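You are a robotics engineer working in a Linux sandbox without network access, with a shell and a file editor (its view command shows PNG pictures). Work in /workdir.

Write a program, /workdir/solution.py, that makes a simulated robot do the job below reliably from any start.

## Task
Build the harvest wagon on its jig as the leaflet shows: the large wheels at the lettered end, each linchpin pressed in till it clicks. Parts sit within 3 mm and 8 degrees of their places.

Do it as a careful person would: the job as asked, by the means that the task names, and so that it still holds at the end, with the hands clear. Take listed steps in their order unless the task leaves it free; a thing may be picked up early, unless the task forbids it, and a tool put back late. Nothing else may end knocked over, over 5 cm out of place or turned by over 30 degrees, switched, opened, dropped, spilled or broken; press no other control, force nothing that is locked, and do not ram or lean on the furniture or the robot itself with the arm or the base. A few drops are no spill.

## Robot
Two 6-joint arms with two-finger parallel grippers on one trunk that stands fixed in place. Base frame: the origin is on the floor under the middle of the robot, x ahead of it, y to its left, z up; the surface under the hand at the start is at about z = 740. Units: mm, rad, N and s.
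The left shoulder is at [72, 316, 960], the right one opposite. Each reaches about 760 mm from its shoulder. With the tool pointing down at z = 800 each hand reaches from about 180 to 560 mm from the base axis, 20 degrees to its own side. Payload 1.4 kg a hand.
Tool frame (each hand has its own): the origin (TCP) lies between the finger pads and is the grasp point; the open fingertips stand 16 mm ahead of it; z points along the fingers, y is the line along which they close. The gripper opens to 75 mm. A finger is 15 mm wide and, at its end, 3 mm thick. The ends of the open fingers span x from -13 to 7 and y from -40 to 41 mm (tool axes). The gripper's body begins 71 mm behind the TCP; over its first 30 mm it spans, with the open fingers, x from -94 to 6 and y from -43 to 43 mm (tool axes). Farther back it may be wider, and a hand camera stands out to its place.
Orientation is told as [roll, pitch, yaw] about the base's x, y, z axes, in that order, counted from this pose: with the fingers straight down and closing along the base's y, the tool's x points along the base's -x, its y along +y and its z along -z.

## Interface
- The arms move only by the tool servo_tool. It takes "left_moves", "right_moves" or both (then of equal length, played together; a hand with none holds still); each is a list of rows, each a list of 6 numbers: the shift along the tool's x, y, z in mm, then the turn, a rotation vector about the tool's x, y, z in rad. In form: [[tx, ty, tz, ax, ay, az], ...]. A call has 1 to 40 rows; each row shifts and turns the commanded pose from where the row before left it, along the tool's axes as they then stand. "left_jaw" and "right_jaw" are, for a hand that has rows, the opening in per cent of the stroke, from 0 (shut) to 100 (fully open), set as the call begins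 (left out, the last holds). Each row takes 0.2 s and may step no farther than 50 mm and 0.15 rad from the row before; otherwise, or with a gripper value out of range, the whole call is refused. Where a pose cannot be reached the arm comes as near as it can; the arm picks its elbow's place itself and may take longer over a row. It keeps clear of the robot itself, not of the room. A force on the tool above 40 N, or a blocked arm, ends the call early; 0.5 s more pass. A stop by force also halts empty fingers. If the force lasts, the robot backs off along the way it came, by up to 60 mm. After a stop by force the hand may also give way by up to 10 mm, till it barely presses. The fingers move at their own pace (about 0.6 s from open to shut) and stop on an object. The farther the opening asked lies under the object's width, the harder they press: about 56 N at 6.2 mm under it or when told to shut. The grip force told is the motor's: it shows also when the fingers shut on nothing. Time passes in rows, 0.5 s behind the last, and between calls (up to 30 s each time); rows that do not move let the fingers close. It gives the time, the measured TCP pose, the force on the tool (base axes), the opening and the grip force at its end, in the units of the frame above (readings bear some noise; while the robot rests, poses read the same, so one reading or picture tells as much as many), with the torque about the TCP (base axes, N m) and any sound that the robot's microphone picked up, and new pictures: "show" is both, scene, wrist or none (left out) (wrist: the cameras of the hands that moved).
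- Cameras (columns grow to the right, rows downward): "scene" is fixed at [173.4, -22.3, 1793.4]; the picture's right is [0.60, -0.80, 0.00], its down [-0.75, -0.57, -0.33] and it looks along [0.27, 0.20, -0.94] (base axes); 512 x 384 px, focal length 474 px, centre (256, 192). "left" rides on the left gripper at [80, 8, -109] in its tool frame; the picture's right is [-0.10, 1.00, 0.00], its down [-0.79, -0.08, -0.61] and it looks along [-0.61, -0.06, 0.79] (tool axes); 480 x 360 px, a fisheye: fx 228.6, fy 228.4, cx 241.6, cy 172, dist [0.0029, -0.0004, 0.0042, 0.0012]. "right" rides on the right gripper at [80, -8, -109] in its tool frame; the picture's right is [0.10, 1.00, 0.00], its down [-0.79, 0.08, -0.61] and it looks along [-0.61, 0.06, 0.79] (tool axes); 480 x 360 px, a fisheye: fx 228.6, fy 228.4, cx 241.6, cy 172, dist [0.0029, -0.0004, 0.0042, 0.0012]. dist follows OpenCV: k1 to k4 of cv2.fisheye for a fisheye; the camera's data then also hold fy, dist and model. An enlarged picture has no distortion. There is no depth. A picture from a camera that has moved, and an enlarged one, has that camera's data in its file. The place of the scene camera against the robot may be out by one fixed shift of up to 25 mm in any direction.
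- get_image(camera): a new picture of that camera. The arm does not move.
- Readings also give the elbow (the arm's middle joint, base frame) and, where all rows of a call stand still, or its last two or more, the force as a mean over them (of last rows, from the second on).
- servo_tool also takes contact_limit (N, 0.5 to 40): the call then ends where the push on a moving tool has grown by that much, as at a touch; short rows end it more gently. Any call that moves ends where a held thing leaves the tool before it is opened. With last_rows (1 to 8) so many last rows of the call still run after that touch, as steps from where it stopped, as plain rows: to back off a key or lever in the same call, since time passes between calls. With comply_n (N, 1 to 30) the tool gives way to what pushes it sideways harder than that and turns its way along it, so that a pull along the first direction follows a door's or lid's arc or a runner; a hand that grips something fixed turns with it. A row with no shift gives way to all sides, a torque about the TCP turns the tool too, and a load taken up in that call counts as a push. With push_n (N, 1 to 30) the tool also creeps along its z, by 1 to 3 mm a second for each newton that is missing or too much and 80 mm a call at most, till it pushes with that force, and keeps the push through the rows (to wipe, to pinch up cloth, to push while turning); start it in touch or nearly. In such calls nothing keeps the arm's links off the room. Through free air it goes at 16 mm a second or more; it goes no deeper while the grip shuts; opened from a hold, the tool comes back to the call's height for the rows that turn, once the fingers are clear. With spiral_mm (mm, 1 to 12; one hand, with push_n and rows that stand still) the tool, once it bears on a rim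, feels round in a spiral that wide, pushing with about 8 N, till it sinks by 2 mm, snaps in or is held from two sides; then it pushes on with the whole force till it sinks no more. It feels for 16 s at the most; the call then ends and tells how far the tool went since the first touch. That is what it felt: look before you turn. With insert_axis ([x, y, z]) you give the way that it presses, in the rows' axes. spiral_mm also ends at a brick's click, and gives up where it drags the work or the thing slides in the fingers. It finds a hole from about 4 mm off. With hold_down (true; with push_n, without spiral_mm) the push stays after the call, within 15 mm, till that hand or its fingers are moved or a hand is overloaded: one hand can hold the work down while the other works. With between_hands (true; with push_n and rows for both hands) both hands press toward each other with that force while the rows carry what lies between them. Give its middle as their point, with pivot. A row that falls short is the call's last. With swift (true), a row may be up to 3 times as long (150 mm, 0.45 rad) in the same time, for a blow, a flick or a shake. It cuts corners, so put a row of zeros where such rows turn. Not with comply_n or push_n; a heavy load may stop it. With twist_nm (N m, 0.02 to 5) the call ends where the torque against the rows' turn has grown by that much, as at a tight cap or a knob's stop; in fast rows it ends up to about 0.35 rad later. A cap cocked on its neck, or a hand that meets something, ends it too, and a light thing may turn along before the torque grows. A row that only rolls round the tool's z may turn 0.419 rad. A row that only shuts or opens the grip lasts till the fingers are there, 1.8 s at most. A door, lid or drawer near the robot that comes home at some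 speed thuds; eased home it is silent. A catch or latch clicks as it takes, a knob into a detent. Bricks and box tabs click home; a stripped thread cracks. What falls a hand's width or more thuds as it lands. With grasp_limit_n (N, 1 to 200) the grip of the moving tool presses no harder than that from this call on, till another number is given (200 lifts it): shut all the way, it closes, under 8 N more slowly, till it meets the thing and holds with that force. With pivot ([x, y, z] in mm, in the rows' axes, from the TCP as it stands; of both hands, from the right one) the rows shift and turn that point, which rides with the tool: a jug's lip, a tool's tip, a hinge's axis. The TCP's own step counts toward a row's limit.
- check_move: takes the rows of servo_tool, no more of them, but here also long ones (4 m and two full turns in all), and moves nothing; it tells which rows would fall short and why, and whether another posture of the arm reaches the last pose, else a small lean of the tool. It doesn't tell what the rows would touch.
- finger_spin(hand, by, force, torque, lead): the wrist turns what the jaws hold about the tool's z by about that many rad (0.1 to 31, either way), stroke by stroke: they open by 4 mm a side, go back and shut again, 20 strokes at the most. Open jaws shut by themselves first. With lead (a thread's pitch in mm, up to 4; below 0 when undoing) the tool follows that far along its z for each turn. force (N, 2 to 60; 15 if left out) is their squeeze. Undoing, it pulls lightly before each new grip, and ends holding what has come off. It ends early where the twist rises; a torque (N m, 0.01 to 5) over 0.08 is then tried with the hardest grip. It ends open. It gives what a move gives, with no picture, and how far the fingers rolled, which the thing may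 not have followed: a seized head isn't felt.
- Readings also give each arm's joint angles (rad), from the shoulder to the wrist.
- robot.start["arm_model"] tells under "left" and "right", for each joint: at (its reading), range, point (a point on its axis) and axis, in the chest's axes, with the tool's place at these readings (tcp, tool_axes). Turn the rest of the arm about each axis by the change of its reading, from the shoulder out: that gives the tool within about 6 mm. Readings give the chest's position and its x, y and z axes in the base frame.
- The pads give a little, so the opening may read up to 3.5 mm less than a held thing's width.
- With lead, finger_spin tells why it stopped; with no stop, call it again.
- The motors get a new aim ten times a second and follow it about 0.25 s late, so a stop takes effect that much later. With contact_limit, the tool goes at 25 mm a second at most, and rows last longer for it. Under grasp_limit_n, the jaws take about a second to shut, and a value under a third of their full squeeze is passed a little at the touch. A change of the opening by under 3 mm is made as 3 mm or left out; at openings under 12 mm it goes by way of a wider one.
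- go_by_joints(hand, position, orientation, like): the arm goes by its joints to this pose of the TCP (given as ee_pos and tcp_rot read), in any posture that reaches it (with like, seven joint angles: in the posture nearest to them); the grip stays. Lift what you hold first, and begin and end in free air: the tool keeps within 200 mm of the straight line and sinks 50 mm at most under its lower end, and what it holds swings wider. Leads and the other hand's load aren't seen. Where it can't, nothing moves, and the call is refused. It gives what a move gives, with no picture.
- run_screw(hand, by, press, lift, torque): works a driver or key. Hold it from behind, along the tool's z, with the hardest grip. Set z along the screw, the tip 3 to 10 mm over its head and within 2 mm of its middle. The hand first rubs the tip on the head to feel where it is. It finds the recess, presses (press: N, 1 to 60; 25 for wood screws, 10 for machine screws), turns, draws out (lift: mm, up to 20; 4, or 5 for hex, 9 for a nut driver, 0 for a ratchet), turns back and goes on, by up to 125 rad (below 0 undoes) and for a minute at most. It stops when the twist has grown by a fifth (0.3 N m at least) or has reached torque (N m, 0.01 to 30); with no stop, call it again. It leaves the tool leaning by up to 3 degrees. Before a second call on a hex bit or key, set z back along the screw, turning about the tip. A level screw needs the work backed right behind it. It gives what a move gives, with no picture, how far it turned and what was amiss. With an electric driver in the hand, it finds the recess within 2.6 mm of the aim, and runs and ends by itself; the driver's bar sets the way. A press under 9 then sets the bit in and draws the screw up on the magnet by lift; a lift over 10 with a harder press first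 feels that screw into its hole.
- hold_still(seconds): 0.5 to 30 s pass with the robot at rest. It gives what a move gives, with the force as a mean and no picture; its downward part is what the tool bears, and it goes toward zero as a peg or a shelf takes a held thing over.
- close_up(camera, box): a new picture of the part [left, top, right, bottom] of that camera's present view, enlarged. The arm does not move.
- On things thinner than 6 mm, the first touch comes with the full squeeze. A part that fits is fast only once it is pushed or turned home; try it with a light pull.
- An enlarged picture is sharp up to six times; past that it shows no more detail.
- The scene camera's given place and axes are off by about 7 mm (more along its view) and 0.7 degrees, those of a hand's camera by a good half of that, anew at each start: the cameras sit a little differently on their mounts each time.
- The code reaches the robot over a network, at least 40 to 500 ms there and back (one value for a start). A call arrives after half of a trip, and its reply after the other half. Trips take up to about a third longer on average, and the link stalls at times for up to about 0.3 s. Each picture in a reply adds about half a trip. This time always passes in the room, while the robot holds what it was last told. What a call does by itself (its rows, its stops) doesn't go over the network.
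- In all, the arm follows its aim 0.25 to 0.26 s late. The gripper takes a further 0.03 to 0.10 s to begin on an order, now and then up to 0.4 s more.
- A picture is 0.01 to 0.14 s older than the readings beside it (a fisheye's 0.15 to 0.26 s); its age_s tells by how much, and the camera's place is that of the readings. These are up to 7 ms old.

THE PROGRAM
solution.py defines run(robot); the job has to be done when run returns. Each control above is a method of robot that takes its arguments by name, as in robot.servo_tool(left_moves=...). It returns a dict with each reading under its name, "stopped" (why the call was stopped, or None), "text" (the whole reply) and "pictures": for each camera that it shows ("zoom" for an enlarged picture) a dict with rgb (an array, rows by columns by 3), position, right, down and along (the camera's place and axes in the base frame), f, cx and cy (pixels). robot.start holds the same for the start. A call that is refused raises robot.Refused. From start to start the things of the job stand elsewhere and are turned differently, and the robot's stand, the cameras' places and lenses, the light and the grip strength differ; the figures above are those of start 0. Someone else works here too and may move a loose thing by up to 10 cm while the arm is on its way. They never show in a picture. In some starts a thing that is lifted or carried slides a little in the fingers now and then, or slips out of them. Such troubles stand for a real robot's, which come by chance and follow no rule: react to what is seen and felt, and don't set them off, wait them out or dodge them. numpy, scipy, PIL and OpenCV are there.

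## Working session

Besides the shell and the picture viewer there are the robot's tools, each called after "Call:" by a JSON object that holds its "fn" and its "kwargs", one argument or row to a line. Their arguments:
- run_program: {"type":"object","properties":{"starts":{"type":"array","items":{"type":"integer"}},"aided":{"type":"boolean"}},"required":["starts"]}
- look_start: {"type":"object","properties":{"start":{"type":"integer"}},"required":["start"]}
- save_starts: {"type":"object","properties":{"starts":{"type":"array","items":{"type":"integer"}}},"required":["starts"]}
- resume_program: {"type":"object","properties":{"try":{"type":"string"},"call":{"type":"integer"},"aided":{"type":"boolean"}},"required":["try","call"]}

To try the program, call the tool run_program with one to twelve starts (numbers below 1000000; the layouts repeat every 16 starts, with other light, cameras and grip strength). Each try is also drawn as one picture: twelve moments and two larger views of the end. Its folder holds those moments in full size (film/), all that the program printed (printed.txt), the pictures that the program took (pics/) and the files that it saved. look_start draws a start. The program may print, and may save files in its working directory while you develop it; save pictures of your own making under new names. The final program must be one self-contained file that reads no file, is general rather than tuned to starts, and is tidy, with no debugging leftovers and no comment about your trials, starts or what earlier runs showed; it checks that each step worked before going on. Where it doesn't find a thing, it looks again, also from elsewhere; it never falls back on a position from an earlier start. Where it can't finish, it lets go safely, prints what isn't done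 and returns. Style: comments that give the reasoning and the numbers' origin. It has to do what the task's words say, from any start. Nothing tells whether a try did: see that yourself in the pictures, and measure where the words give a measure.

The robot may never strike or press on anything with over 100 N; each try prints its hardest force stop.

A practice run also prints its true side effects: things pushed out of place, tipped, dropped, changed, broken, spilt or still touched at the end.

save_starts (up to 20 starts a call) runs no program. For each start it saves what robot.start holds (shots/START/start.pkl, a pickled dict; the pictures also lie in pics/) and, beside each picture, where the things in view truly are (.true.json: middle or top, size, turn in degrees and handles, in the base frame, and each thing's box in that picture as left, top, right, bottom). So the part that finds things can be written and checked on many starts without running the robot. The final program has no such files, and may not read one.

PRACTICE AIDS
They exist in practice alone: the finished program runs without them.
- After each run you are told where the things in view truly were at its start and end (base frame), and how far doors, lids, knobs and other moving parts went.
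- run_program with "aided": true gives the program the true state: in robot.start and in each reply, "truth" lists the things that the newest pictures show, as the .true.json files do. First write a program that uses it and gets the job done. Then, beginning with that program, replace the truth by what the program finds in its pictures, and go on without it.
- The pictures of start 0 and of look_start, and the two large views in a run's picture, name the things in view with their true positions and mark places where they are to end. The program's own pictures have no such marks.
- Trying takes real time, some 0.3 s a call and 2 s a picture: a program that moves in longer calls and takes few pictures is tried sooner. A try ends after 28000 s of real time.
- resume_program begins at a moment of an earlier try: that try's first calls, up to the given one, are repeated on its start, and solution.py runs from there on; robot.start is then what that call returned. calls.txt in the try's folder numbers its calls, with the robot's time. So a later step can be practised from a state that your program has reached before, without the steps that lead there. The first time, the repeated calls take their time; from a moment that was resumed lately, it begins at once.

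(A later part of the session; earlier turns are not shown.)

```bash
cd /workdir; cat src/job.py
```

```text
# ----------------------------------------------------------------------------------------------------- the job

COUNTER = KEEL + 3   # so far beyond the wagon's middle the other hand holds it down while a pin is pressed
BEARING = 5.0        # N with which it bears there at the least
LEVERAGE = (PIN_HOLE - KEEL) / (COUNTER + KEEL)   # its share of the force, by the levers about the keel's near edge


def places(wagon):
    """The leaflet's steps, in order."""
    steps, sides = [], (('left', 1), ('right', -1))
    for kind, end in ((LARGE, 'rear'), (SMALL, 'front')):
        x, z = AXLES[kind.name]
        steps += [(f'{end} {side} wheel', kind, shift((x, s * WHEEL_HOME, z)) @ ON_AXLE, -s * Y,
                   AXLE_END + HUB - WHEEL_HOME) for side, s in sides]
        steps += [(f'{end} {side} linchpin', PIN, shift((x, s * PIN_HOLE, z + AXLE_RADIUS)), -Z, 13,
                   [(k * x, -s * COUNTER, BED_TOP) for k in (-1, -0.75, -0.15, 0.15)]) for side, s in sides]
    steps.append(('pumpkin', PUMPKIN, shift(BED_TOP * Z), -Z, 14.5))
    steps += [(f'{side} stake side', SIDE, shift((0, s * SOCKETS[1], BED_TOP - 13.4)), -Z, 13.4) for side, s in sides]
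    return [Place(wagon, *step) for step in steps]


# What a camera misjudges is distance, so a part that misses its hole is tried again this much farther off (mm).
TRIALS = (0, 0, 1.2, -1.2, 0, 2.4, -2.4, 0.6, -0.6, 1.8, -1.8, 3.2, -3.2)
ATTEMPTS = 7   # for each step


class Job(Cell):

    def __init__(self, robot):
        super().__init__(robot)
        self.steps = []

    # ---- getting about

    def travel(self, hand, T, opening=None):
        hand.untrim()
        hand.haven = None
        if hand.adrift:
            hand.renew_command()
        if opening is not None and opening < hand.opening - 3:
            hand.jaws(opening)
        hand.follow(Space(hand).route(hand.joints_for(T), max(hand.opening, opening or 0)), opening)
        hand.haven = T

    def park(self, hand):
        if length(hand.tool[:3, 3] - parking(hand)[:3, 3]) > 30:
            self.travel(hand, parking(hand))
        hand.haven = None

    # ---- getting ready

    def look_round(self):
        scene = Eye(self.robot, 'scene', None)
        self.find_wagon(scene.lens)
        if self.wagon is None:
            self.uncover_wagon(scene)
        self.find_leaflet(scene.lens)
        for hand in self.hands:
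            self.park(hand)
        picture = scene.wide()   # now that no arm is in its way
        self.find_wagon(picture)
        pictures = [picture, scene.zoom(apply(self.wagon, 50 * Z), 330)]
        # The scene camera may be out by 32 mm and 0.7 degrees.
        if not self.sight_wagon(pictures, (20, 20, 20, 0.012, 0.012, 0.012), 25):
            raise Trouble('the wagon is not seen well enough')
        self.scene = Eye(self.robot, 'scene', picture.camera)
        self.find_leaflet(picture)
        self.survey(self.scene, picture)
        say('scene missed', [k.name for k in self.missing()])  #D

    def uncover_wagon(self, scene):
        """An arm may hide the wagon. Both draw up and back to their shoulders, and all three cameras look."""
        for inward in (0, 25, -25):
            for hand in self.hands:
                T, y = hand.tool, 1.1 * SHOULDER[hand.side][1]
                hand.glide(shift(max(980 - T[2, 3], 0) * Z) @ T, shift((250, y, 1010)) @ turn(Z, -np.sign(y) * inward) @ pose(DOWN),
                           step=30)
            for eye in [scene] + [hand.eye() for hand in self.hands]:
                self.find_wagon(eye.wide())
                if self.wagon is not None:
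                    return
        raise Trouble('the wagon was not found')

    def measure(self, hand):
        """Looks at the wagon from postures as unlike as may be, since the joints' readings are some degrees off."""
        centre, visited, tips = apply(self.wagon, 50 * Z), [], []
        for _ in range(10):
            choice = np.array(list(itertools.islice(viewpoints(hand, centre, (340, 410, 480), 29), 150)))
            weights = (2, 2, 2, 1, 1, 0.5)
            novelty = cdist(hand.joints_for(choice) * weights, np.reshape(visited, (-1, 6)) * weights).min(1, initial=9)
            self.travel(hand, choice[novelty.argmax()], 75)
            hand.shake(size=0.6)
            visited.append(hand.q)
            wide = hand.eye().wide()
            fit = self.sight_wagon([wide], (20, 20, 20, 0.05, 0.05, 0.05), 25 if len(tips) > 1 else 60)
            if fit:
                hand.correct(inv(fit.motion))
                fit = self.sight_wagon([wide, hand.eye().zoom(centre, 280)], (10, 10, 10, 0.03, 0.03, 0.03), 0)
                hand.untrim()
            if fit:
                self.sightings.append((hand, hand.q, wide.camera, fit.covariance))
                tips.append(hand.view_fingertips())
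                done = len(tips) >= 4 and hand.place_camera(tips)
                self.calibrate()
                self.survey(Eye(self.robot, hand.side, wide.camera), wide)
                if done:
                    return self.park(hand)
        raise Trouble(f'the {hand.side} arm could not be calibrated')

    def search(self, kinds):
        """Seeks missing things of these kinds with the scene camera, then with a hand's from spot after spot."""
        for hand in self.hands:
            self.park(hand)
        self.survey(self.scene, self.scene.wide())
        for x, y in itertools.product((-150, 0, 150), (140, -140, 280, -320)):
            spot = apply(self.wagon, (x, y, 0))
            hand = self.hands[int(spot[1] < 0)]
            T = next(viewpoints(hand, spot, (260, 320), 29), None) if set(kinds) & set(self.missing()) else None
            if T is not None:
                say('search', x, y, [k.name for k in self.missing()])  #D
                self.park(self.other(hand))
                self.travel(hand, T, 75)
                self.survey(hand.eye(), hand.eye().wide())

    # ---- looking closely

    def doubt(self, thing):
        self.forget(thing)
        self.doubted.append(thing.centre)

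    def look_at(self, hand, thing, search):
        """Refits a thing that the hand is about to take, and tells how far it was off. The hand's error is in that."""
        picture = hand.eye().zoom(thing.centre, 2 * (thing.kind.shape.radius + search) + 10)
        fit = Fit([picture], [thing.body], self.scenery(thing), thing.centre, (6, 6, 3, 0.03, 0.03, 0.1), search=search,
                  rounds=(8, 5, 3, 1.5))
        if fit.agreement < 0.45:
            self.doubt(thing)
            raise Trouble(f'the {thing.kind.name} is not where it was')
        thing.pose = fit.motion @ thing.pose

    def check_grip(self, hand, pictures):
        """Fits the held thing. The pads fix it along their closing line; it can slide and turn between them."""
        thing = hand.held
        fit = Fit(pictures, [thing.body], self.scenery(thing), apply(thing.pose, hand.point),
                  (2, 0.4, 2, 0.02, 0.1, 0.02), hand.tool[:3, :3], search=4, rounds=(8, 5, 3, 1.5))
        if fit.count < 12 or fit.agreement < 0.45:
            return
        hand.grip = inv(hand.tool) @ fit.motion @ thing.pose
        hand.carry()
        say('   grip', apply(hand.grip, hand.point), np.degrees(rotvec((hand.grip @ hand.nominal)[:3, :3])))  #D

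    def inspect(self, hand):
        self.check_grip(hand, [hand.eye().zoom(hand.held.centre, 2 * hand.held.kind.shape.radius + 20)])

    def look_in(self, hand, spot, search, witness=None):
        """One view of both the wagon and the held part, so that the camera's own errors cancel.

        A single view tells distance to 2 mm only; the camera of a `witness` hand adds what is missing.
        """
        eye, thing = hand.eye(), hand.held
        pictures = [eye.wide()]
        if thing:
            pictures.append(eye.zoom((spot + thing.centre) / 2, 2 * thing.kind.shape.radius + 40))
        fit = Fit(pictures, [(WAGON, self.wagon)], self.scenery(WAGON), spot, (4, 4, 4, 0.02, 0.02, 0.02), search=search,
                  rounds=(8, 5, 3, 1.5))
        if fit.agreement < 0.5:
            raise Trouble('the wagon is not seen well enough')
        hand.correct(inv(fit.motion))
        if thing:
            pictures[1].camera = hand.tool @ hand.mount
            if witness and witness.eye().sees(thing.centre):
                self.look_in(witness, spot, search)
                pictures.append(witness.eye().zoom(thing.centre, 60))
            self.check_grip(hand, pictures[1:])

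    # ---- taking and passing on

    def close_on(self, hand, thing, grasp, tool):
        hand.settle(thing.pose @ tool, 1.3, 0.6)
        say('   at', twist_of(inv(thing.pose @ tool) @ hand.tool, PINCH * Z))  #D
        hand.jaws(0)
        say('   opening', hand.opening, grasp.width)  #D
        if not hand.feels(grasp):
            raise Trouble(f'the fingers missed the {thing.kind.name}')
        hand.hold(thing, grasp, tool)

    def take(self, thing, hand, grasp, tool, opening):
        say('pick', thing.kind.name, thing.centre, hand.side, 'lean', np.degrees(np.arccos(-(thing.pose @ tool)[2, 2])).round(), grasp.point, grasp.width)  #D
        self.park(self.other(hand))
        self.travel(hand, backed(thing.pose @ tool), opening)
        hand.shake()
        self.look_at(hand, thing, 10)
        hand.settle(thing.pose @ tool @ shift(-15 * Z))
        self.look_at(hand, thing, 3)
        if thing.kind is PIN:   # too low, the fingertips only brush the table; too high, they squeeze a pin out
            thing.pose = shift(-1 * Z) @ thing.pose
        self.close_on(hand, thing, grasp, tool)
        hand.haven = lifted(hand.tool)

    def let_go(self, hand):
        hand.jaws(hand.grasp.release)
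        hand.held, hand.haven = None, backed(hand.tool)
        hand.glide(hand.haven)

    def drag(self, holder, good):
        """Draws a holder by the least that makes `good()` true: the block by itself, a rack by its stake side."""
        load = [thing for thing in self.things if thing.rides_on(holder)]
        handle = next((thing for thing in load if thing.kind in (BLOCK, SIDE)), None)
        others, poses = self.bodies(*load) + self.leaflet, [thing.pose for thing in load]
        least = min(gap(carried(holder.pose, holder.kind.balls), others) - 1, 2)

        def move(M):
            for thing, T in zip(load, poses):
                thing.pose = M @ T

        for mm, spin, way in itertools.product((20, 40) if handle else (), (0, 0.35, -0.35), range(0, 360, 45)):
            M = motion(np.r_[mm * turn(Z, way)[:3, 0], 0, 0, spin], holder.centre)
            move(M)
            # Things may end 5 cm and 30 degrees out of place; the table's front edge is 235 mm before the wagon's middle.
            total = twist_of(holder.pose @ inv(holder.found), holder.found[:3, 3])
            fine = (length(total[:3]) < 42 and length(total[3:]) < 0.4 and holder.centre[0] > self.wagon[0, 3] - 205
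                    and gap(carried(holder.pose, holder.kind.balls), others) > least and good())
            move(np.eye(4))
            pick = fine and Plan(self, handle, Place(np.eye(4), '', handle.kind, M @ handle.pose, -Z, 0)).picking(0, handle.pose)
            if pick and room(pick[1].joints_for(M @ handle.pose @ pick[3])) > 0.02:
                say('drag', holder.kind.name, mm, spin, way)  #D
                hand = pick[1]
                self.take(handle, *pick[1:])
                try:
                    hand.creep([M @ hand.tool], 2)
                finally:
                    self.let_go(hand)
                    move(M)
                self.look_at(hand, handle, 8)
                return True
        return False

    def clear_lane(self, place):
        """A rack may stand so near that a wheel would come down on it before the axle's tip."""
        mouth = carried(place.short_of(place.pose, place.depth + 6), place.kind.balls)
        for holder in self.holders():
            if gap(mouth, [holder.body]) < 1.5:
                self.drag(holder, lambda: gap(mouth, [holder.body]) > 10)

    def make_way(self, plan):
        """Where no way leads home a rack may be to blame: it may hold the part too far off, or crowd the place."""
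        thing, place = plan.thing, plan.place
        for rack in self.all_of(RACK):
            if thing.rides_on(rack) and self.drag(rack, lambda: self.best_pick([Plan(self, thing, place)])):
                return True
            crowds = not plan.feasible and gap(np.r_[place.pose[:3, 3], 100][None], [rack.body]) < 0
            if crowds and self.drag(rack, lambda: Plan(self, thing, place).feasible):
                return True
        return False

    def make_room(self, thing):
        """A part that lies against a holder leaves no room for a finger."""
        return any(thing.gap_to(holder) < 12 and not thing.rides_on(holder) and self.drag(holder, lambda: thing.gap_to(holder) > 17)
                   for holder in self.holders())

    def line_up(self, giver, taker, search):
        """The taker looks at the thing and the giver at the taker's fingertips: each view gives the other's depth."""
        thing, spread = giver.held, np.diag([3.0, 3, 3, 0.01, 0.01, 0.01]) ** 2
        picture = taker.eye().zoom(thing.centre, 2 * (thing.kind.shape.radius + search) + 10)
        fit = Fit([picture], [thing.body], self.scenery(thing), thing.centre, spread, search=search, rounds=(8, 5, 3, 1.5))
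        if fit.agreement > 0.45:
            taker.correct(inv(fit.motion))
            spread = fit.covariance + spread / 100
        elif search > 10:
            raise Trouble(f'the {taker.side} hand does not see the {thing.kind.name}')
        if search < 10 and thing.kind is PIN:
            bodies = taker.bodies(fingers=TIPS)
            fit = Fit([giver.eye().zoom(apply(taker.tool, PINCH * Z), 60)], bodies[:2], self.scenery(taker) + bodies[2:],
                      thing.centre, spread, search=search, rounds=(8, 5, 3, 1.5))
            if fit.agreement > 0.6 and fit.count > 15:
                taker.correct(fit.motion)

    def hand_over(self, giver, G, grasp, tool):
        thing, taker = giver.held, self.other(giver)
        say('hand over', G[:3, 3], 'leans', [np.degrees(np.arccos(-T[2, 2])).round() for T in (G, G @ giver.grip @ tool)], grasp.point, grasp.width)  #D
        self.park(taker)
        self.travel(giver, G)
        giver.shake()
        self.inspect(giver)
        self.travel(taker, backed(thing.pose @ tool), grasp.opening)
        taker.shake()
        for mm, search in ((STAND_OFF, 12), (22, 4), (8, 2)):
            if mm < STAND_OFF:
                taker.settle(thing.pose @ tool @ shift(-mm * Z))
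            self.line_up(giver, taker, search)
        self.close_on(taker, thing, grasp, tool)
        giver.held, taker.haven = None, None
        self.let_go(giver)
        self.park(giver)
        self.inspect(taker)

    def lay_down(self, plan, hand):
        """It may roll or topple there, so it is forgotten and has to be found anew."""
        thing, T = hand.held, plan.resting(hand)
        self.park(self.other(hand))
        say('lay down', apply(T @ hand.grip, hand.held.kind.shape.centre))  #D
        self.travel(hand, lifted(T))
        hand.creep([shift(-2 * Z) @ T], 3)
        self.forget(thing)
        self.let_go(hand)

    # ---- putting in place

    def steady(self, hand, T):
        """Sets the shut fingertips on the wagon and leaves them bearing on it. Gives the readings for no force."""
        spot = apply(T, TIP)
        say('steady', hand.side, apply(inv(self.wagon), spot), 'lean', np.degrees(np.arccos(-T[2, 2])).round())  #D
        self.travel(hand, lifted(T), 0)
        hand.shake()
        self.look_in(hand, spot, 8)
        hand.settle(shift(9 * Z) @ T, 2.0)
        hand.creep([shift(-2 * Z) @ T], 1.5)
        q = hand.joints_for(T)
        hand.play(list(np.linspace(hand.aim, q + hand.lead + hand.push(q, -BEARING * Z), 5)[1:]))
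        say('   bear', apply(inv(self.wagon) @ hand.tool, TIP), 'force', hand.force)  #D
        return q

    def press(self, place, hand, home, force, hold):
        """One stroke of the part toward `home`, and of the other hand on the wagon from its readings `hold`."""
        ways = {hand: hand.stroke(hand.joints_for(home @ inv(hand.grip)), force * place.way)}
        if hold is not None:
            ways[self.other(hand)] = self.other(hand).stroke(hold, -max(LEVERAGE * force, BEARING) * Z, -BEARING * Z)
        with contextlib.suppress(Trouble):   # a stop only ends the stroke early; the next look tells how far it got
            self.play(ways)
        say('   stroke', force, hand.force, self.other(hand).force)  #D
        if not hand.feels(hand.grasp):
            raise Trouble(f'the {place.kind.name} has slipped')

    def insert(self, plan, hand, T):
        place, thing, holder = plan.place, plan.thing, self.other(hand) if plan.place.counter else None
        home, clicks = T @ hand.grip, self.clicks
        spot = apply(place.short_of(home, place.depth), thing.kind.nose(home, place.way))
        say('insert', place.name, hand.side, 'lean', np.degrees(np.arccos(-T[2, 2])).round(), 'q', hand.joints_for(T))  #D

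        def tool(short):
            return place.short_of(home, short) @ inv(hand.grip)

        self.park(self.other(hand))
        self.travel(hand, place.lane(T)[-1])
        hold = holder and self.steady(holder, plan.at_place[hand][0])
        hand.shake()
        self.look_in(hand, spot, 8)
        for trial in TRIALS:
            hand.haven = tool(place.depth + 6)
            hand.settle(hand.haven)
            self.look_in(hand, spot, 2, holder)
            place.miss(thing, home)  #D
            offset = shift(trial * unit(place.across(spot - (hand.tool @ hand.mount)[:3, 3])))
            hand.creep([offset @ tool(place.depth + 3), offset @ tool(place.depth - 9)], 0.6)
            place.miss(thing, home)  #D
            self.look_in(hand, spot, 3)
            off, short = place.miss(thing, home)
            if short < place.depth - 0.8 and length(off) < 2.5 + abs(trial) / 2:
                hand.correct(shift(-off))   # the hole now tells where the part is
                self.press(place, hand, home, 4, hold)
                self.look_in(hand, spot, 3)
                off, short = place.miss(thing, home)
                if self.clicks > clicks or (short < place.depth - 3.5 and length(off) < 4):
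                    return self.press_home(place, hand, home, hold, clicks)
            say('   NOT IN')  #D
            hand.glide(place.short_of(hand.tool, place.depth + 7 - short), step=4)
        raise Trouble(f'the {place.name} does not go in')

    def press_home(self, place, hand, home, hold, clicks):
        """Ever firmer strokes: on a pin till it clicks, on another part till it is seen to be home.

        From here on the part is let go whatever happens, since pulling it out would lift the wagon off its jig.
        """
        thing = place.thing = hand.held
        thing.mounted, short = True, place.miss(thing, home)[1]
        for force in (18, 24, FIRMEST, FIRMEST) if place.counter else (8, 8):
            if not (self.clicks > clicks if place.counter else short < 1):
                self.press(place, hand, home, force, hold)
                self.look_in(hand, place.pose[:3, 3], 3)
                short = place.miss(thing, home)[1]
        # A pin that is down after the firmest strokes is home, even if its click went unheard.
        place.done = self.clicks > clicks or short < (0.7 if place.counter else 2)
        self.let_go(hand)
        if place.counter:
            self.other(hand).relax()
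            self.other(hand).glide(lifted(self.other(hand).tool))
        self.look_at(hand, thing, 3)
        thing.pose = place.short_of(home, 0 if place.done else short)
        if not place.done:
            raise Trouble(f'the {place.name} is not home')

    def press_again(self, place):
        """Takes hold of a part that is set in but not home."""
        thing, plan = place.thing, Plan(self, place.thing, place)
        options = [(*plan.placing(hand, grasp.tool, grasp.opening, 2.5), hand, grasp)
                   for hand in self.hands for grasp in place.kind.grasps]
        _, T, hand, grasp = min(options, key=lambda option: option[0] + option[3].cost)
        if T is None:
            raise Trouble(f'the {place.name} cannot be reached')
        self.take(thing, hand, grasp, inv(thing.pose) @ shift((thing.pose - place.pose)[:3, 3]) @ T, grasp.opening)
        home = T @ hand.grip
        hold = self.steady(self.other(hand), plan.at_place[hand][0]) if place.counter else None
        self.look_in(hand, place.pose[:3, 3], 3)
        self.press_home(place, hand, home, hold, self.clicks)

    def best_pick(self, plans, numbers=range(PASSES + 1)):
        """The plan and the pick that need the fewest handovers; among those, the nearest part and the easiest way."""
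        for passes in numbers:
            options = [(plan, pick) for plan in plans if (pick := plan.picking(passes, plan.thing.pose))]
            if options:
                return min(options, key=lambda o: o[1][0] + length(o[0].thing.centre - o[0].place.pose[:3, 3]) / 100)

    def choose(self, place):
        """Failing a way home, a part is taken anyhow, to be laid down where it can be taken better."""
        plans = [Plan(self, thing, place) for thing in self.all_of(place.kind) if not thing.mounted]
        best = self.best_pick(plans)
        if not best and plans and self.make_way(plans[0]):
            return self.choose(place)
        best = best or self.best_pick([plan for plan in plans if plan.feasible], [None])
        if best:
            return best
        if any(self.make_room(plan.thing) for plan in plans):
            return self.choose(place)
        for plan in plans:
            self.doubt(plan.thing)
        raise Trouble(f'no {place.kind.name} can be found and reached')

    def fit_part(self, place):
        """Brings one part to its place, taking up the work wherever an earlier attempt left it."""
        for hand in self.hands:
            hand.untrim()
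        if place.thing in self.things:
            return place.done or self.press_again(place)
        hand = next((hand for hand in self.hands if hand.held), None)
        if hand:
            plan = Plan(self, hand.held, place)
            hand.held.setbacks += 1
            if hand.held.setbacks > 2:   # it may not lie in the fingers as it seems to
                self.lay_down(plan, hand)
                raise Trouble(f'the {place.kind.name} has to be taken anew')
        else:
            if self.missing():
                self.search([place.kind])
            self.clear_lane(place)
            plan, (_, hand, *grip) = self.choose(place)
            self.take(plan.thing, hand, *grip)
            hand.glide(hand.haven)
        self.inspect(hand)
        for passes in range(PASSES, -1, -1):
            hand = next(hand for hand in self.hands if hand.held)
            hand.untrim()
            T = plan.placing(hand, inv(hand.grip), hand.grasp.release, 1)[1]
            if T is not None:
                return self.insert(plan, hand, T)
            meeting = next(filter(None, (plan.meeting(hand, hand.grasp, hand.grip, n + 1) for n in range(passes))), None)
            if not meeting:
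                break
            self.hand_over(hand, *meeting)
        self.lay_down(plan, hand)
        raise Trouble(f'the {place.kind.name} has to be taken anew')

    # ---- the whole job

    def draw_back(self, hand):
        """Goes straight back to the hand's haven. What is caught fast is let go, and has to be found anew."""
        haven, hand.haven = hand.haven, None
        hand.failed.append(haven)
        hand.relax()
        if hand.held:
            with contextlib.suppress(Trouble):
                hand.glide(haven, step=5)
            if length(hand.tool[:3, 3] - haven[:3, 3]) > 12:
                self.forget(hand.held)
                hand.relax()
                self.let_go(hand)
        else:
            hand.jaws(max(hand.opening + 5, 12.5))
            hand.glide(haven, step=5)

    def recover(self):
        """After trouble: finds out what the hands still hold, takes them back and looks what has changed."""
        order = sorted(self.hands, key=lambda hand: not hand.held)   # the hand that steadies the wagon goes last
        for hand in order:
            if hand.held and hand.held.mounted:
                hand.held, hand.haven = None, backed(hand.tool)
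            elif hand.held and not hand.feels(hand.grasp):
                self.forget(hand.held)
                hand.held = None
            if hand.haven is not None:
                self.draw_back(hand)
        for hand in self.hands:
            if self.missing():
                self.survey(hand.eye(), hand.eye().wide())
        self.review(mounted=False)

    def persist(self, name, step, *arguments):
        for attempt in range(ATTEMPTS):
            try:
                if attempt and self.scene:
                    self.recover()
                return step(*arguments)
            except Trouble as trouble:
                print(f'{name}: {trouble}')
                say('TROUBLE', name, trouble)  #D
                snap(self, 'trouble')  #D
        raise Trouble(f'gave up on the {name}')

    def review(self, mounted=True):
        """Looks the mounted or the loose things over from above, and forgets what is in plain view and yet not there."""
        for hand in sorted(self.hands, key=lambda hand: bool(hand.held)):
            self.park(hand)
        overview = self.scene.zoom(apply(self.wagon, 50 * Z), 280)
        self.sight_wagon([overview], (3, 3, 3, 0.002, 0.002, 0.005), 3)
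        for thing in [thing for thing in self.things if thing.mounted == mounted and all(thing is not h.held for h in self.hands)]:
            picture = overview if mounted else self.scene.zoom(thing.centre, 2 * thing.kind.shape.radius + 40)
            fit = Fit([picture], [thing.body], self.scenery(thing), thing.centre, (2, 2, 2, 0.02, 0.02, 0.05), search=4)
            say('review', thing.kind.name, round(fit.agreement, 2), round(fit.score, 2), fit.count, fit.expected, twist_of(fit.motion, thing.centre)[:3])  #D
            if fit.expected > 20 and fit.agreement < (0.25 if mounted else 0.4):
                self.forget(thing)

    def build(self):
        self.persist('first look', self.look_round)
        self.steps = places(self.wagon)
        for hand in self.hands:
            self.persist('calibration', self.measure, hand)
        self.persist('search', self.search, NEEDED)
        snap(self, 'prep')  #D
        for _ in range(2):   # the second round makes good what the review found amiss
            for place in self.undone():
                say('=====', place.name)  #D
                self.persist(place.name, self.fit_part, place)
                snap(self, self.steps.index(place))  #D
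            self.persist('review', self.review)

    def undone(self):
        return [place for place in self.steps if not (place.done and place.thing in self.things)]

    def stand_down(self):
        """Lays down what is still held and takes the hands clear."""
        self.recover()
        for hand in self.hands:
            if hand.held:
                self.lay_down(Plan(self, hand.held, self.undone()[0]), hand)
                self.park(hand)


def run(robot):
    job = Job(robot)
    try:
        job.build()
    except Trouble as trouble:
        print(trouble)
        if job.scene:
            with contextlib.suppress(Trouble):
                job.persist('way back', job.stand_down)
    undone = [place.name for place in job.undone()] if job.steps else ['everything']
    print('Not done: ' + ', '.join(undone) if undone else 'The wagon is built.')
```

```bash
cd /workdir; cat src/plan.py
```

```text
# ---------------------------------------------------------------------------------------------------- planning

MARGIN = 18.0     # kept on long ways, where the arm trails and is known to a few millimetres only
STAND_OFF = 45.0  # a hand comes in and backs out by this much along its fingers
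LIFT = 40.0
PASSES = 2        # the most handovers for one part
FIRMEST = 31.0    # N: push fits take up to 25 and the joints' friction some more; the robot stops at 40
GAZE = unit((-0.29, 0, 0.96))   # from the camera, in the tool's axes: near the picture's middle, clear of the fingers


def strain(hand, T, reserve=0.06):
    """How awkward each of a stack of tool poses is for the arm; infinite where a joint has less than `reserve` left."""
    spare, lowest = room(hand.joints_for(T)), (T[..., 2, :3] @ PALM_CORNERS.T).min(-1) + T[..., 2, 3]
    cost = 0.1 / np.maximum(spare, 0.06) + 1.5 * (1 + T[..., 2, 2])
    for P in hand.failed:   # a pose within 80 mm and 18 degrees of one that did not work is the second choice
        cost += (np.linalg.norm(T[..., :3, 3] - P[:3, 3], axis=-1) < 80) & ((T[..., :3, :3] * P[:3, :3]).sum((-1, -2)) > 2.9)
    return np.where((spare > reserve) & (lowest > TABLE), cost, np.inf)


def strain_pressing(hand, poses, reserve=0.06):
    """The same for pressing down from these poses: the aims have to lead far, and yet stay within their ranges."""
    cost = strain(hand, poses, reserve)
    for i in cheapest(cost, None):
        q = hand.joints_for(poses[i])
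        lead = hand.push(q, -FIRMEST * Z)
        cost[i] += 4 * length(lead) if room(q + lead) > reserve - 0.04 else np.inf
    return cost


def in_sight(camera, points, bodies, beyond):
    """The share of the points that the camera sees past the bodies, with so many mm free behind them."""
    rays = points - camera[:3, 3]
    distance = np.linalg.norm(rays, axis=1)
    return np.mean(cast(bodies, camera[:3, 3], rays / distance[:, None], -1e4)[0] > distance + beyond)


def cheapest(cost, most):
    """The indices of the finite costs, in rising order."""
    order = np.argsort(cost, axis=None)[:most]
    return [np.unravel_index(i, cost.shape) for i in order if np.isfinite(cost.flat[i])]


def attitudes(most_lean):
    """Tool orientations all round, the fingers leaning up to that many degrees from straight down."""
    leans = [rot(np.radians((a, b, 0))) for a, b in itertools.product(range(-90, 91, 15), repeat=2)
             if np.hypot(a, b) <= most_lean]
    return np.array([pose(R @ rot(Z * np.radians(yaw)) @ DOWN) for R in leans for yaw in range(0, 360, 20)])


def parking(hand):
    """A tool pose out to the hand's own side, away from the other's work."""
    y = hand.cell.wagon[1, 3]
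    return pose(rot(-0.2 * Y) @ DOWN, (280, np.clip(y + 370, 300, 520) if hand.side == 'left' else min(y - 420, -300), 1010))


def backed(T):
    return T @ shift(-STAND_OFF * Z)


def lifted(T):
    return shift(LIFT * Z) @ T


def aside(hand, T):
    return shift(np.sign(SHOULDER[hand.side][1]) * 90 * Y) @ T


class Space:
    """What one hand has to keep clear of. The other arm is taken as it stands, or with the tool pose given."""

    def __init__(self, hand, other_at=None, without=None, berth=0.0):
        cell, other = hand.cell, hand.cell.other(hand)
        self.hand, self.berth = hand, berth
        self.bodies = cell.bodies(hand.held, without) + cell.surroundings()
        self.other = other.bodies(None if other_at is None else other.joints_for(other_at))

    def clearance(self, q, opening, loaded=False):
        balls = self.hand.balls(q, opening)
        if loaded and self.hand.held:
            balls = np.vstack([balls, carried(self.hand.tool_at(q) @ self.hand.grip, self.hand.held.kind.balls)])
        return min(gap(balls, self.bodies), gap(balls, self.other) - self.berth)

    def allows(self, poses, opening, margin=2.0):
        """Whether the hand can go straight through these poses. The first is the tightest and is tried first."""
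        way = poses[:1]
        for T in poses[1:]:
            way += between(way[-1], T, 14, 0.2)
        joints = (self.hand.joints_for(T) for T in way)
        return all(room(q) > 0.02 and self.clearance(q, opening) > margin for q in joints)

    def route(self, goal, opening):
        """Joint readings that lead to `goal` by straight ways in joint space, round all that is in the way.

        Of a net of likely waypoints the shortest way is tried, and its first blocked leg is struck out.
        """
        hand = self.hand
        ends = [hand.q, goal]
        tips = [hand.tool_at(q) for q in ends]
        tight = [self.clearance(q, opening, True) for q in ends]

        def free(q):
            # An end may lie nearer to something than the margin; from there the way has to draw off.
            at = hand.tool_at(q)[:3, 3]
            need = min([MARGIN] + [c - 2 + length(at - T[:3, 3]) / 8 for c, T in zip(tight, tips)])
            return room(q) > -0.05 and self.clearance(q, opening, True) >= need

        @functools.cache
        def passable(i, j):
            a, b = nodes[i], nodes[j]
            return all(map(free, np.linspace(a, b, int(np.abs(b - a) @ (500, 500, 450, 250, 180, 100) / 25) + 3)))

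        nodes = ends
        if passable(0, 1):
            return [goal]
        random = np.random.default_rng(0)
        vias = [hand.joints_for(shift(way) @ T) for T in tips for way in
                (50 * Z, 110 * Z, 170 * Z, -60 * T[:3, 2], 100 * Z - 70 * X, *random.normal((0, 0, 40), 50, (12, 3)))]
        vias += [hand.joints_for(aside(hand, T)) for T in tips]
        vias += [ends[0] + (goal - ends[0]) * random.random() + random.normal((0, -0.3, 0, 0, 0, 0), 0.35)
                 for _ in range(50)]
        nodes = ends + [q for q in vias if room(q) > 0 and free(q)]
        far = cdist(*2 * [np.array(nodes) * (1, 1, 1, 0.5, 0.5, 0.3)]) + 0.15
        for _ in range(600):
            onward = dijkstra(far, indices=1, return_predecessors=True)[1]
            if onward[0] < 0:
                break
            way = [0]
            while way[-1] != 1:
                way.append(onward[way[-1]])
            legs = sorted((min(leg), max(leg)) for leg in zip(way, way[1:]))
            blocked = next((leg for leg in legs if not passable(*leg)), None)
            if not blocked:
                return [nodes[i] for i in way[1:]]
            far[blocked] = far[blocked[::-1]] = np.inf
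        raise Trouble(f'the {hand.side} arm finds no free way')


def viewpoints(hand, target, distances, margin):
    """Tool poses from which the hand's camera looks at `target`, the easiest first."""
    space = Space(hand)
    poses = np.concatenate([shift(target) @ attitudes(45) @ shift(-hand.mount[:3, 3] - d * GAZE) for d in distances])
    cost = strain(hand, poses)
    return (poses[i] for i in cheapest(cost, 600) if space.allows([poses[i]], 75, margin))


class Place:
    """Where a part is to end: it goes in along `way` and is `depth` mm in when it is home.

    A push down outside the keel would tip the wagon off its jig. So for such a place the other hand
    bears on one of the spots `counter`, which lie about over the keel's far edge.
    """

    def __init__(self, wagon, name, kind, T, way, depth, counter=()):
        self.name, self.kind, self.pose, self.way, self.depth = name, kind, wagon @ T, wagon[:3, :3] @ way, depth
        self.counter = [apply(wagon, spot) for spot in counter]
        self.thing, self.done = None, False   # the part that has been set in, and whether it is known to be home

    def short_of(self, T, mm):
        return shift(-mm * self.way) @ T

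    def across(self, v):
        return v - (v @ self.way) * self.way

    def miss(self, thing, home):
        """How far the thing's leading end is off the way in (a vector), and how far short of home it is."""
        nose = thing.kind.nose(home, self.way)
        v = apply(thing.pose, nose) - apply(home, nose)
        say('   miss', self.across(v), 'short', round(-v @ self.way, 2), 'tilt', np.degrees(rotvec((thing.pose @ inv(home))[:3, :3])))  #D
        return self.across(v), -v @ self.way

    def lane(self, T):
        """From the tool's pose at home back to the mouth, to where the hand arrives."""
        mouth = self.short_of(T, self.depth + 5)
        return [T, mouth, shift(25 * Z) @ mouth]


class Plan:
    """The ways to bring a part to its place: straight from where it lies, or passed from hand to hand.

    A lying pin has to be turned upright, and one arm may reach a part while only the other reaches its place.
    """

    def __init__(self, cell, thing, place):
        self.cell, self.thing, self.place, self.kind, self.grasps = cell, thing, place, place.kind, place.kind.grasps
        self.tools = self.kind.alike[:, None] @ np.array([grasp.tool for grasp in self.grasps])
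        self.spaces = {hand: Space(hand, parking(cell.other(hand)), thing) for hand in cell.hands}
        self.own, self.rehearsed = np.array([grasp.cost for grasp in self.grasps]), {}
        # For each hand that may do the placing: the other's pose meanwhile, what that costs, and the room that it leaves.
        self.at_place = {hand: self.steadying(hand) if place.counter else (None, 0, self.spaces[hand]) for hand in cell.hands}
        # Two hands can hold a pin at once only by its two ends.
        points = np.array([grasp.point for grasp in self.grasps])
        apart = np.where((cdist(points, points) > 15) | (self.kind is not PIN), 0, np.inf)
        # onward[n]: for each hand and grasp, the least cost of all that follows with n handovers to come.
        self.onward = [{hand: self.own + [self.placing(hand, grasp.tool, grasp.release, 2.5)[0] for grasp in self.grasps]
                        for hand in cell.hands}]
        self.feasible = any(np.isfinite(cost).any() for cost in self.onward[0].values())
        for _ in range(PASSES):
            self.onward.append({hand: self.own + (apart + self.onward[-1][cell.other(hand)]).min(1) for hand in cell.hands})

    # ---- at the place

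    def steadying(self, placer):
        """Finds a pose for the other hand with its shut fingertips on the wagon, its camera on the place and its bulk
        away from it."""
        holder, place = self.cell.other(placer), self.place
        tools = place.pose @ self.tools[::3, [grasp.width > 10 for grasp in self.grasps]]
        free = (tools[i] for i in cheapest(strain_pressing(placer, tools), None)
                if self.spaces[placer].allows(place.lane(tools[i]), 15, 2.5))
        heads = list(itertools.islice(free, 100))[::8]   # a sample of the placer's better poses
        poses = np.concatenate([shift(spot) @ attitudes(75) @ shift(-TIP) for spot in place.counter])
        apart = [np.linalg.norm((apply(poses, s.centre) - place.pose[:3, 3])[:, :2], axis=1) for s in PALM]
        pin = apply(place.short_of(place.pose, place.depth + 6), self.kind.balls[:, :3])
        cost = strain_pressing(holder, poses) + np.maximum(170 - np.min(apart, 0), 0) / 70
        # The robot guards its arms against each other by their readings, which may lie 10 mm nearer than they are.
        for berth, i in itertools.product((22, 10), cheapest(cost, 600 if heads else 0)):
            T, camera = poses[i], poses[i] @ holder.mount
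            if (unit(pin[0] - camera[:3, 3]) @ camera[:3, 2] > 0.7 and in_sight(camera, pin, gripper(T, 0), 0) > 0.9
                    and self.spaces[holder].allows([shift(12 * Z) @ T, lifted(T)], 0, 5)):
                space = Space(placer, T, self.thing, berth)
                if sum(space.allows([P, backed(P)], 15, 2.5) for P in heads) > len(heads) / 4:
                    return T, cost[i], space

    def placing(self, hand, tool, opening, margin):
        """The cost and the tool's pose at home, for a tool that has this pose in the part's frame.

        Planning ahead takes a wider margin (mm; 25 mrad in the joints for each) than the real grip is given later.
        """
        if self.at_place[hand]:
            poses, (holding, extra, space) = self.place.pose @ self.kind.alike @ tool, self.at_place[hand]
            cost = extra + np.maximum((strain if holding is None else strain_pressing)(hand, poses, margin / 40),
                                      strain(hand, self.place.short_of(poses, self.place.depth), margin / 40))
            for i in cheapest(cost, None):
                if all(space.allows(way, opening, margin) for way in ([poses[i], backed(poses[i])], self.place.lane(poses[i]))):
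                    return cost[i], poses[i]
        return np.inf, None

    # ---- on the table

    def picking(self, passes, at):
        """How to take the thing from the pose `at`, so that so many handovers bring it home (None: take it anyhow).

        Gives the cost, the hand, the grasp, the tool's pose in the thing's frame and the opening; or None.
        """
        hands, poses = self.cell.hands, at @ self.tools
        widths = np.array([grasp.width for grasp in self.grasps])
        digs = apply(poses, TIP)[..., 2] - np.abs(poses[..., 2, 1]) * (widths / 2 + 4) < TABLE
        cost = np.array([strain(hand, poses) + np.where(digs, np.inf, 0)
                         + (self.own if passes is None else self.onward[passes][hand]) for hand in hands])
        for h, i, g in cheapest(cost, 1500):
            T, hand, grasp, space = poses[i, g], hands[h], self.grasps[g], self.spaces[hands[h]]
            opening = next((o for o in (grasp.opening, grasp.width + 4)
                            if all(space.allows([T, P], o, 1.5) for P in (backed(T), lifted(T)))), None)
            if (opening and in_sight(T @ shift(-15 * Z) @ hand.mount, apply(at, self.near(i, grasp)), space.bodies, -1) > 0.5
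                    and (passes is None or self.leads_home(hand, g, passes))):
                return cost[h, i, g], hand, grasp, self.tools[i, g], opening

    def near(self, i, grasp):
        """The points of the thing that a camera has to see for this grasp."""
        points = apply(self.kind.alike[i], self.kind.balls[:, :3])
        return points[np.linalg.norm(self.kind.balls[:, :3] - grasp.point, axis=1) < grasp.width / 2 + 7]

    def resting(self, hand):
        """A tool pose that lays the held thing on a free spot, best one from which a way leads home."""
        space, balls = self.spaces[hand], self.kind.balls
        # The table's front edge is about 235 mm before the wagon's middle.
        spots = [apply(self.cell.wagon, (x, y, 0)) for x in range(-195, 120, 25) for y in range(-330, 300, 25)]
        spots = [spot for spot in spots if gap(np.r_[spot + 30 * Z, self.kind.shape.radius][None], self.cell.bodies(self.thing)) > 12]
        turns = np.concatenate([attitudes(60), [turn(Z, yaw) @ pose(hand.tool[:3, :3]) for yaw in range(0, 360, 20)]])
        centre = apply(turns @ hand.grip, self.kind.shape.centre)
        height = centre[:, 2] - (balls[:, :3] @ (turns @ hand.grip)[:, 2, :3].T + (turns @ hand.grip)[:, 2, 3]).min(0)
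        turns[:, :3, 3] = np.outer(height + 0.5, Z) - centre
        poses = np.array([shift(spot) @ turns for spot in spots])
        cost = strain(hand, poses) + height + np.abs(poses[..., 1, 3]) / 200   # flat, and between the two arms
        free = (poses[i] for i in cheapest(cost, 4000) if space.allows([poses[i], backed(poses[i])], hand.grasp.release, 1.5))
        free = list(itertools.islice(free, 200))[::20]
        if not free:
            raise Trouble(f'there is no free spot for the {self.kind.name}')
        return next((T for T in free if any(self.picking(n, T @ hand.grip) for n in range(PASSES + 1))), free[0])

    # ---- from hand to hand

    def leads_home(self, hand, g, passes):
        if passes and (hand, g, passes) not in self.rehearsed:
            self.rehearsed[hand, g, passes] = self.meeting(hand, self.grasps[g], inv(self.grasps[g].tool), passes)
        return not passes or self.rehearsed[hand, g, passes] is not None

    def meeting(self, giver, grasp, grip, passes):
        """The giver's pose, and the taker's grasp and pose in the thing's frame, for the first of so many handovers."""
        taker = self.cell.other(giver)
        spins = np.arange(0, len(self.tools), 2 if self.kind.round else 1)
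        useful = np.isfinite(self.onward[passes - 1][taker])
        giving = gripper(np.eye(4), grasp.release)

        def fits(i, g):
            """The fingers pass each other, coming and going, and the taker sees its aim with no black finger behind."""
            T, balls = grip @ self.tools[i, g], gripper_balls(self.grasps[g].opening)
            points = apply(grip, self.near(i, self.grasps[g]))
            return (all(in_sight(T @ shift(-mm * Z) @ taker.mount, points, giving, 300) > 0.45 for mm in (8, STAND_OFF))
                    and all(gap(carried(M, balls), giving) > 3 for mm in (0, 10, 25, STAND_OFF)
                            for M in (T @ shift(-mm * Z), shift(mm * Z) @ T)))

        pairs = [(i, g) for g in np.nonzero(useful)[0] for i in spins if fits(i, g)]
        if not pairs:
            return None
        i, g = np.transpose(pairs)
        relative, x = grip @ self.tools[i, g], self.cell.wagon[0, 3]
        for spot in ((max(x - 130, 370), 0, 880), (max(x - 130, 370), 0, 940), (max(x - 60, 420), 0, 980)):
            poses = shift(spot) @ attitudes(75) @ shift(-PINCH * Z)
            poses = poses[np.isfinite(strain(giver, poses))]
            cost = strain(giver, poses)[:, None] + strain(taker, poses[:, None] @ relative) + self.onward[passes - 1][taker][g]
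            for n, in cheapest(cost.min(0), 60):
                for k, in cheapest(cost[:, n], 12):
                    if self.can_meet(giver, poses[k], grasp.release, grip, poses[k] @ relative[n], self.grasps[g[n]].opening):
                        if self.leads_home(taker, g[n], passes - 1):
                            return poses[k], self.grasps[g[n]], self.tools[i[n], g[n]]
                        break

    def can_meet(self, giver, G, release, grip, T, opening):
        taker = self.cell.other(giver)
        # The robot guards its hands against each other by its readings, so they have to be apart there as well.
        as_read = [forward(hand.side, hand.joints_for(P)) for hand, P in ((giver, G), (taker, T))]
        balls, giving = gripper_balls(opening), gripper(as_read[0], release)
        if any(gap(carried(M, balls), giving) < 3 for mm in (0, 10, 25)
               for M in (as_read[1] @ shift(-mm * Z), shift(mm * as_read[0][:3, 2]) @ as_read[1])):
            return False
        for hand, P, other, width in ((taker, T, G, opening), (giver, G, T, release)):
            # Neither hand may be caught behind the other: each can back out and then draw off to its own side.
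            space = Space(hand, other, self.thing)
            if not (space.allows([backed(P), aside(hand, backed(P))], width, 0.7 * MARGIN) and space.allows([P, backed(P)], width)):
                return False
        space = self.spaces[giver]
        return min(space.clearance(giver.joints_for(G), release), gap(carried(G @ grip, self.kind.balls), space.bodies)) > MARGIN
```

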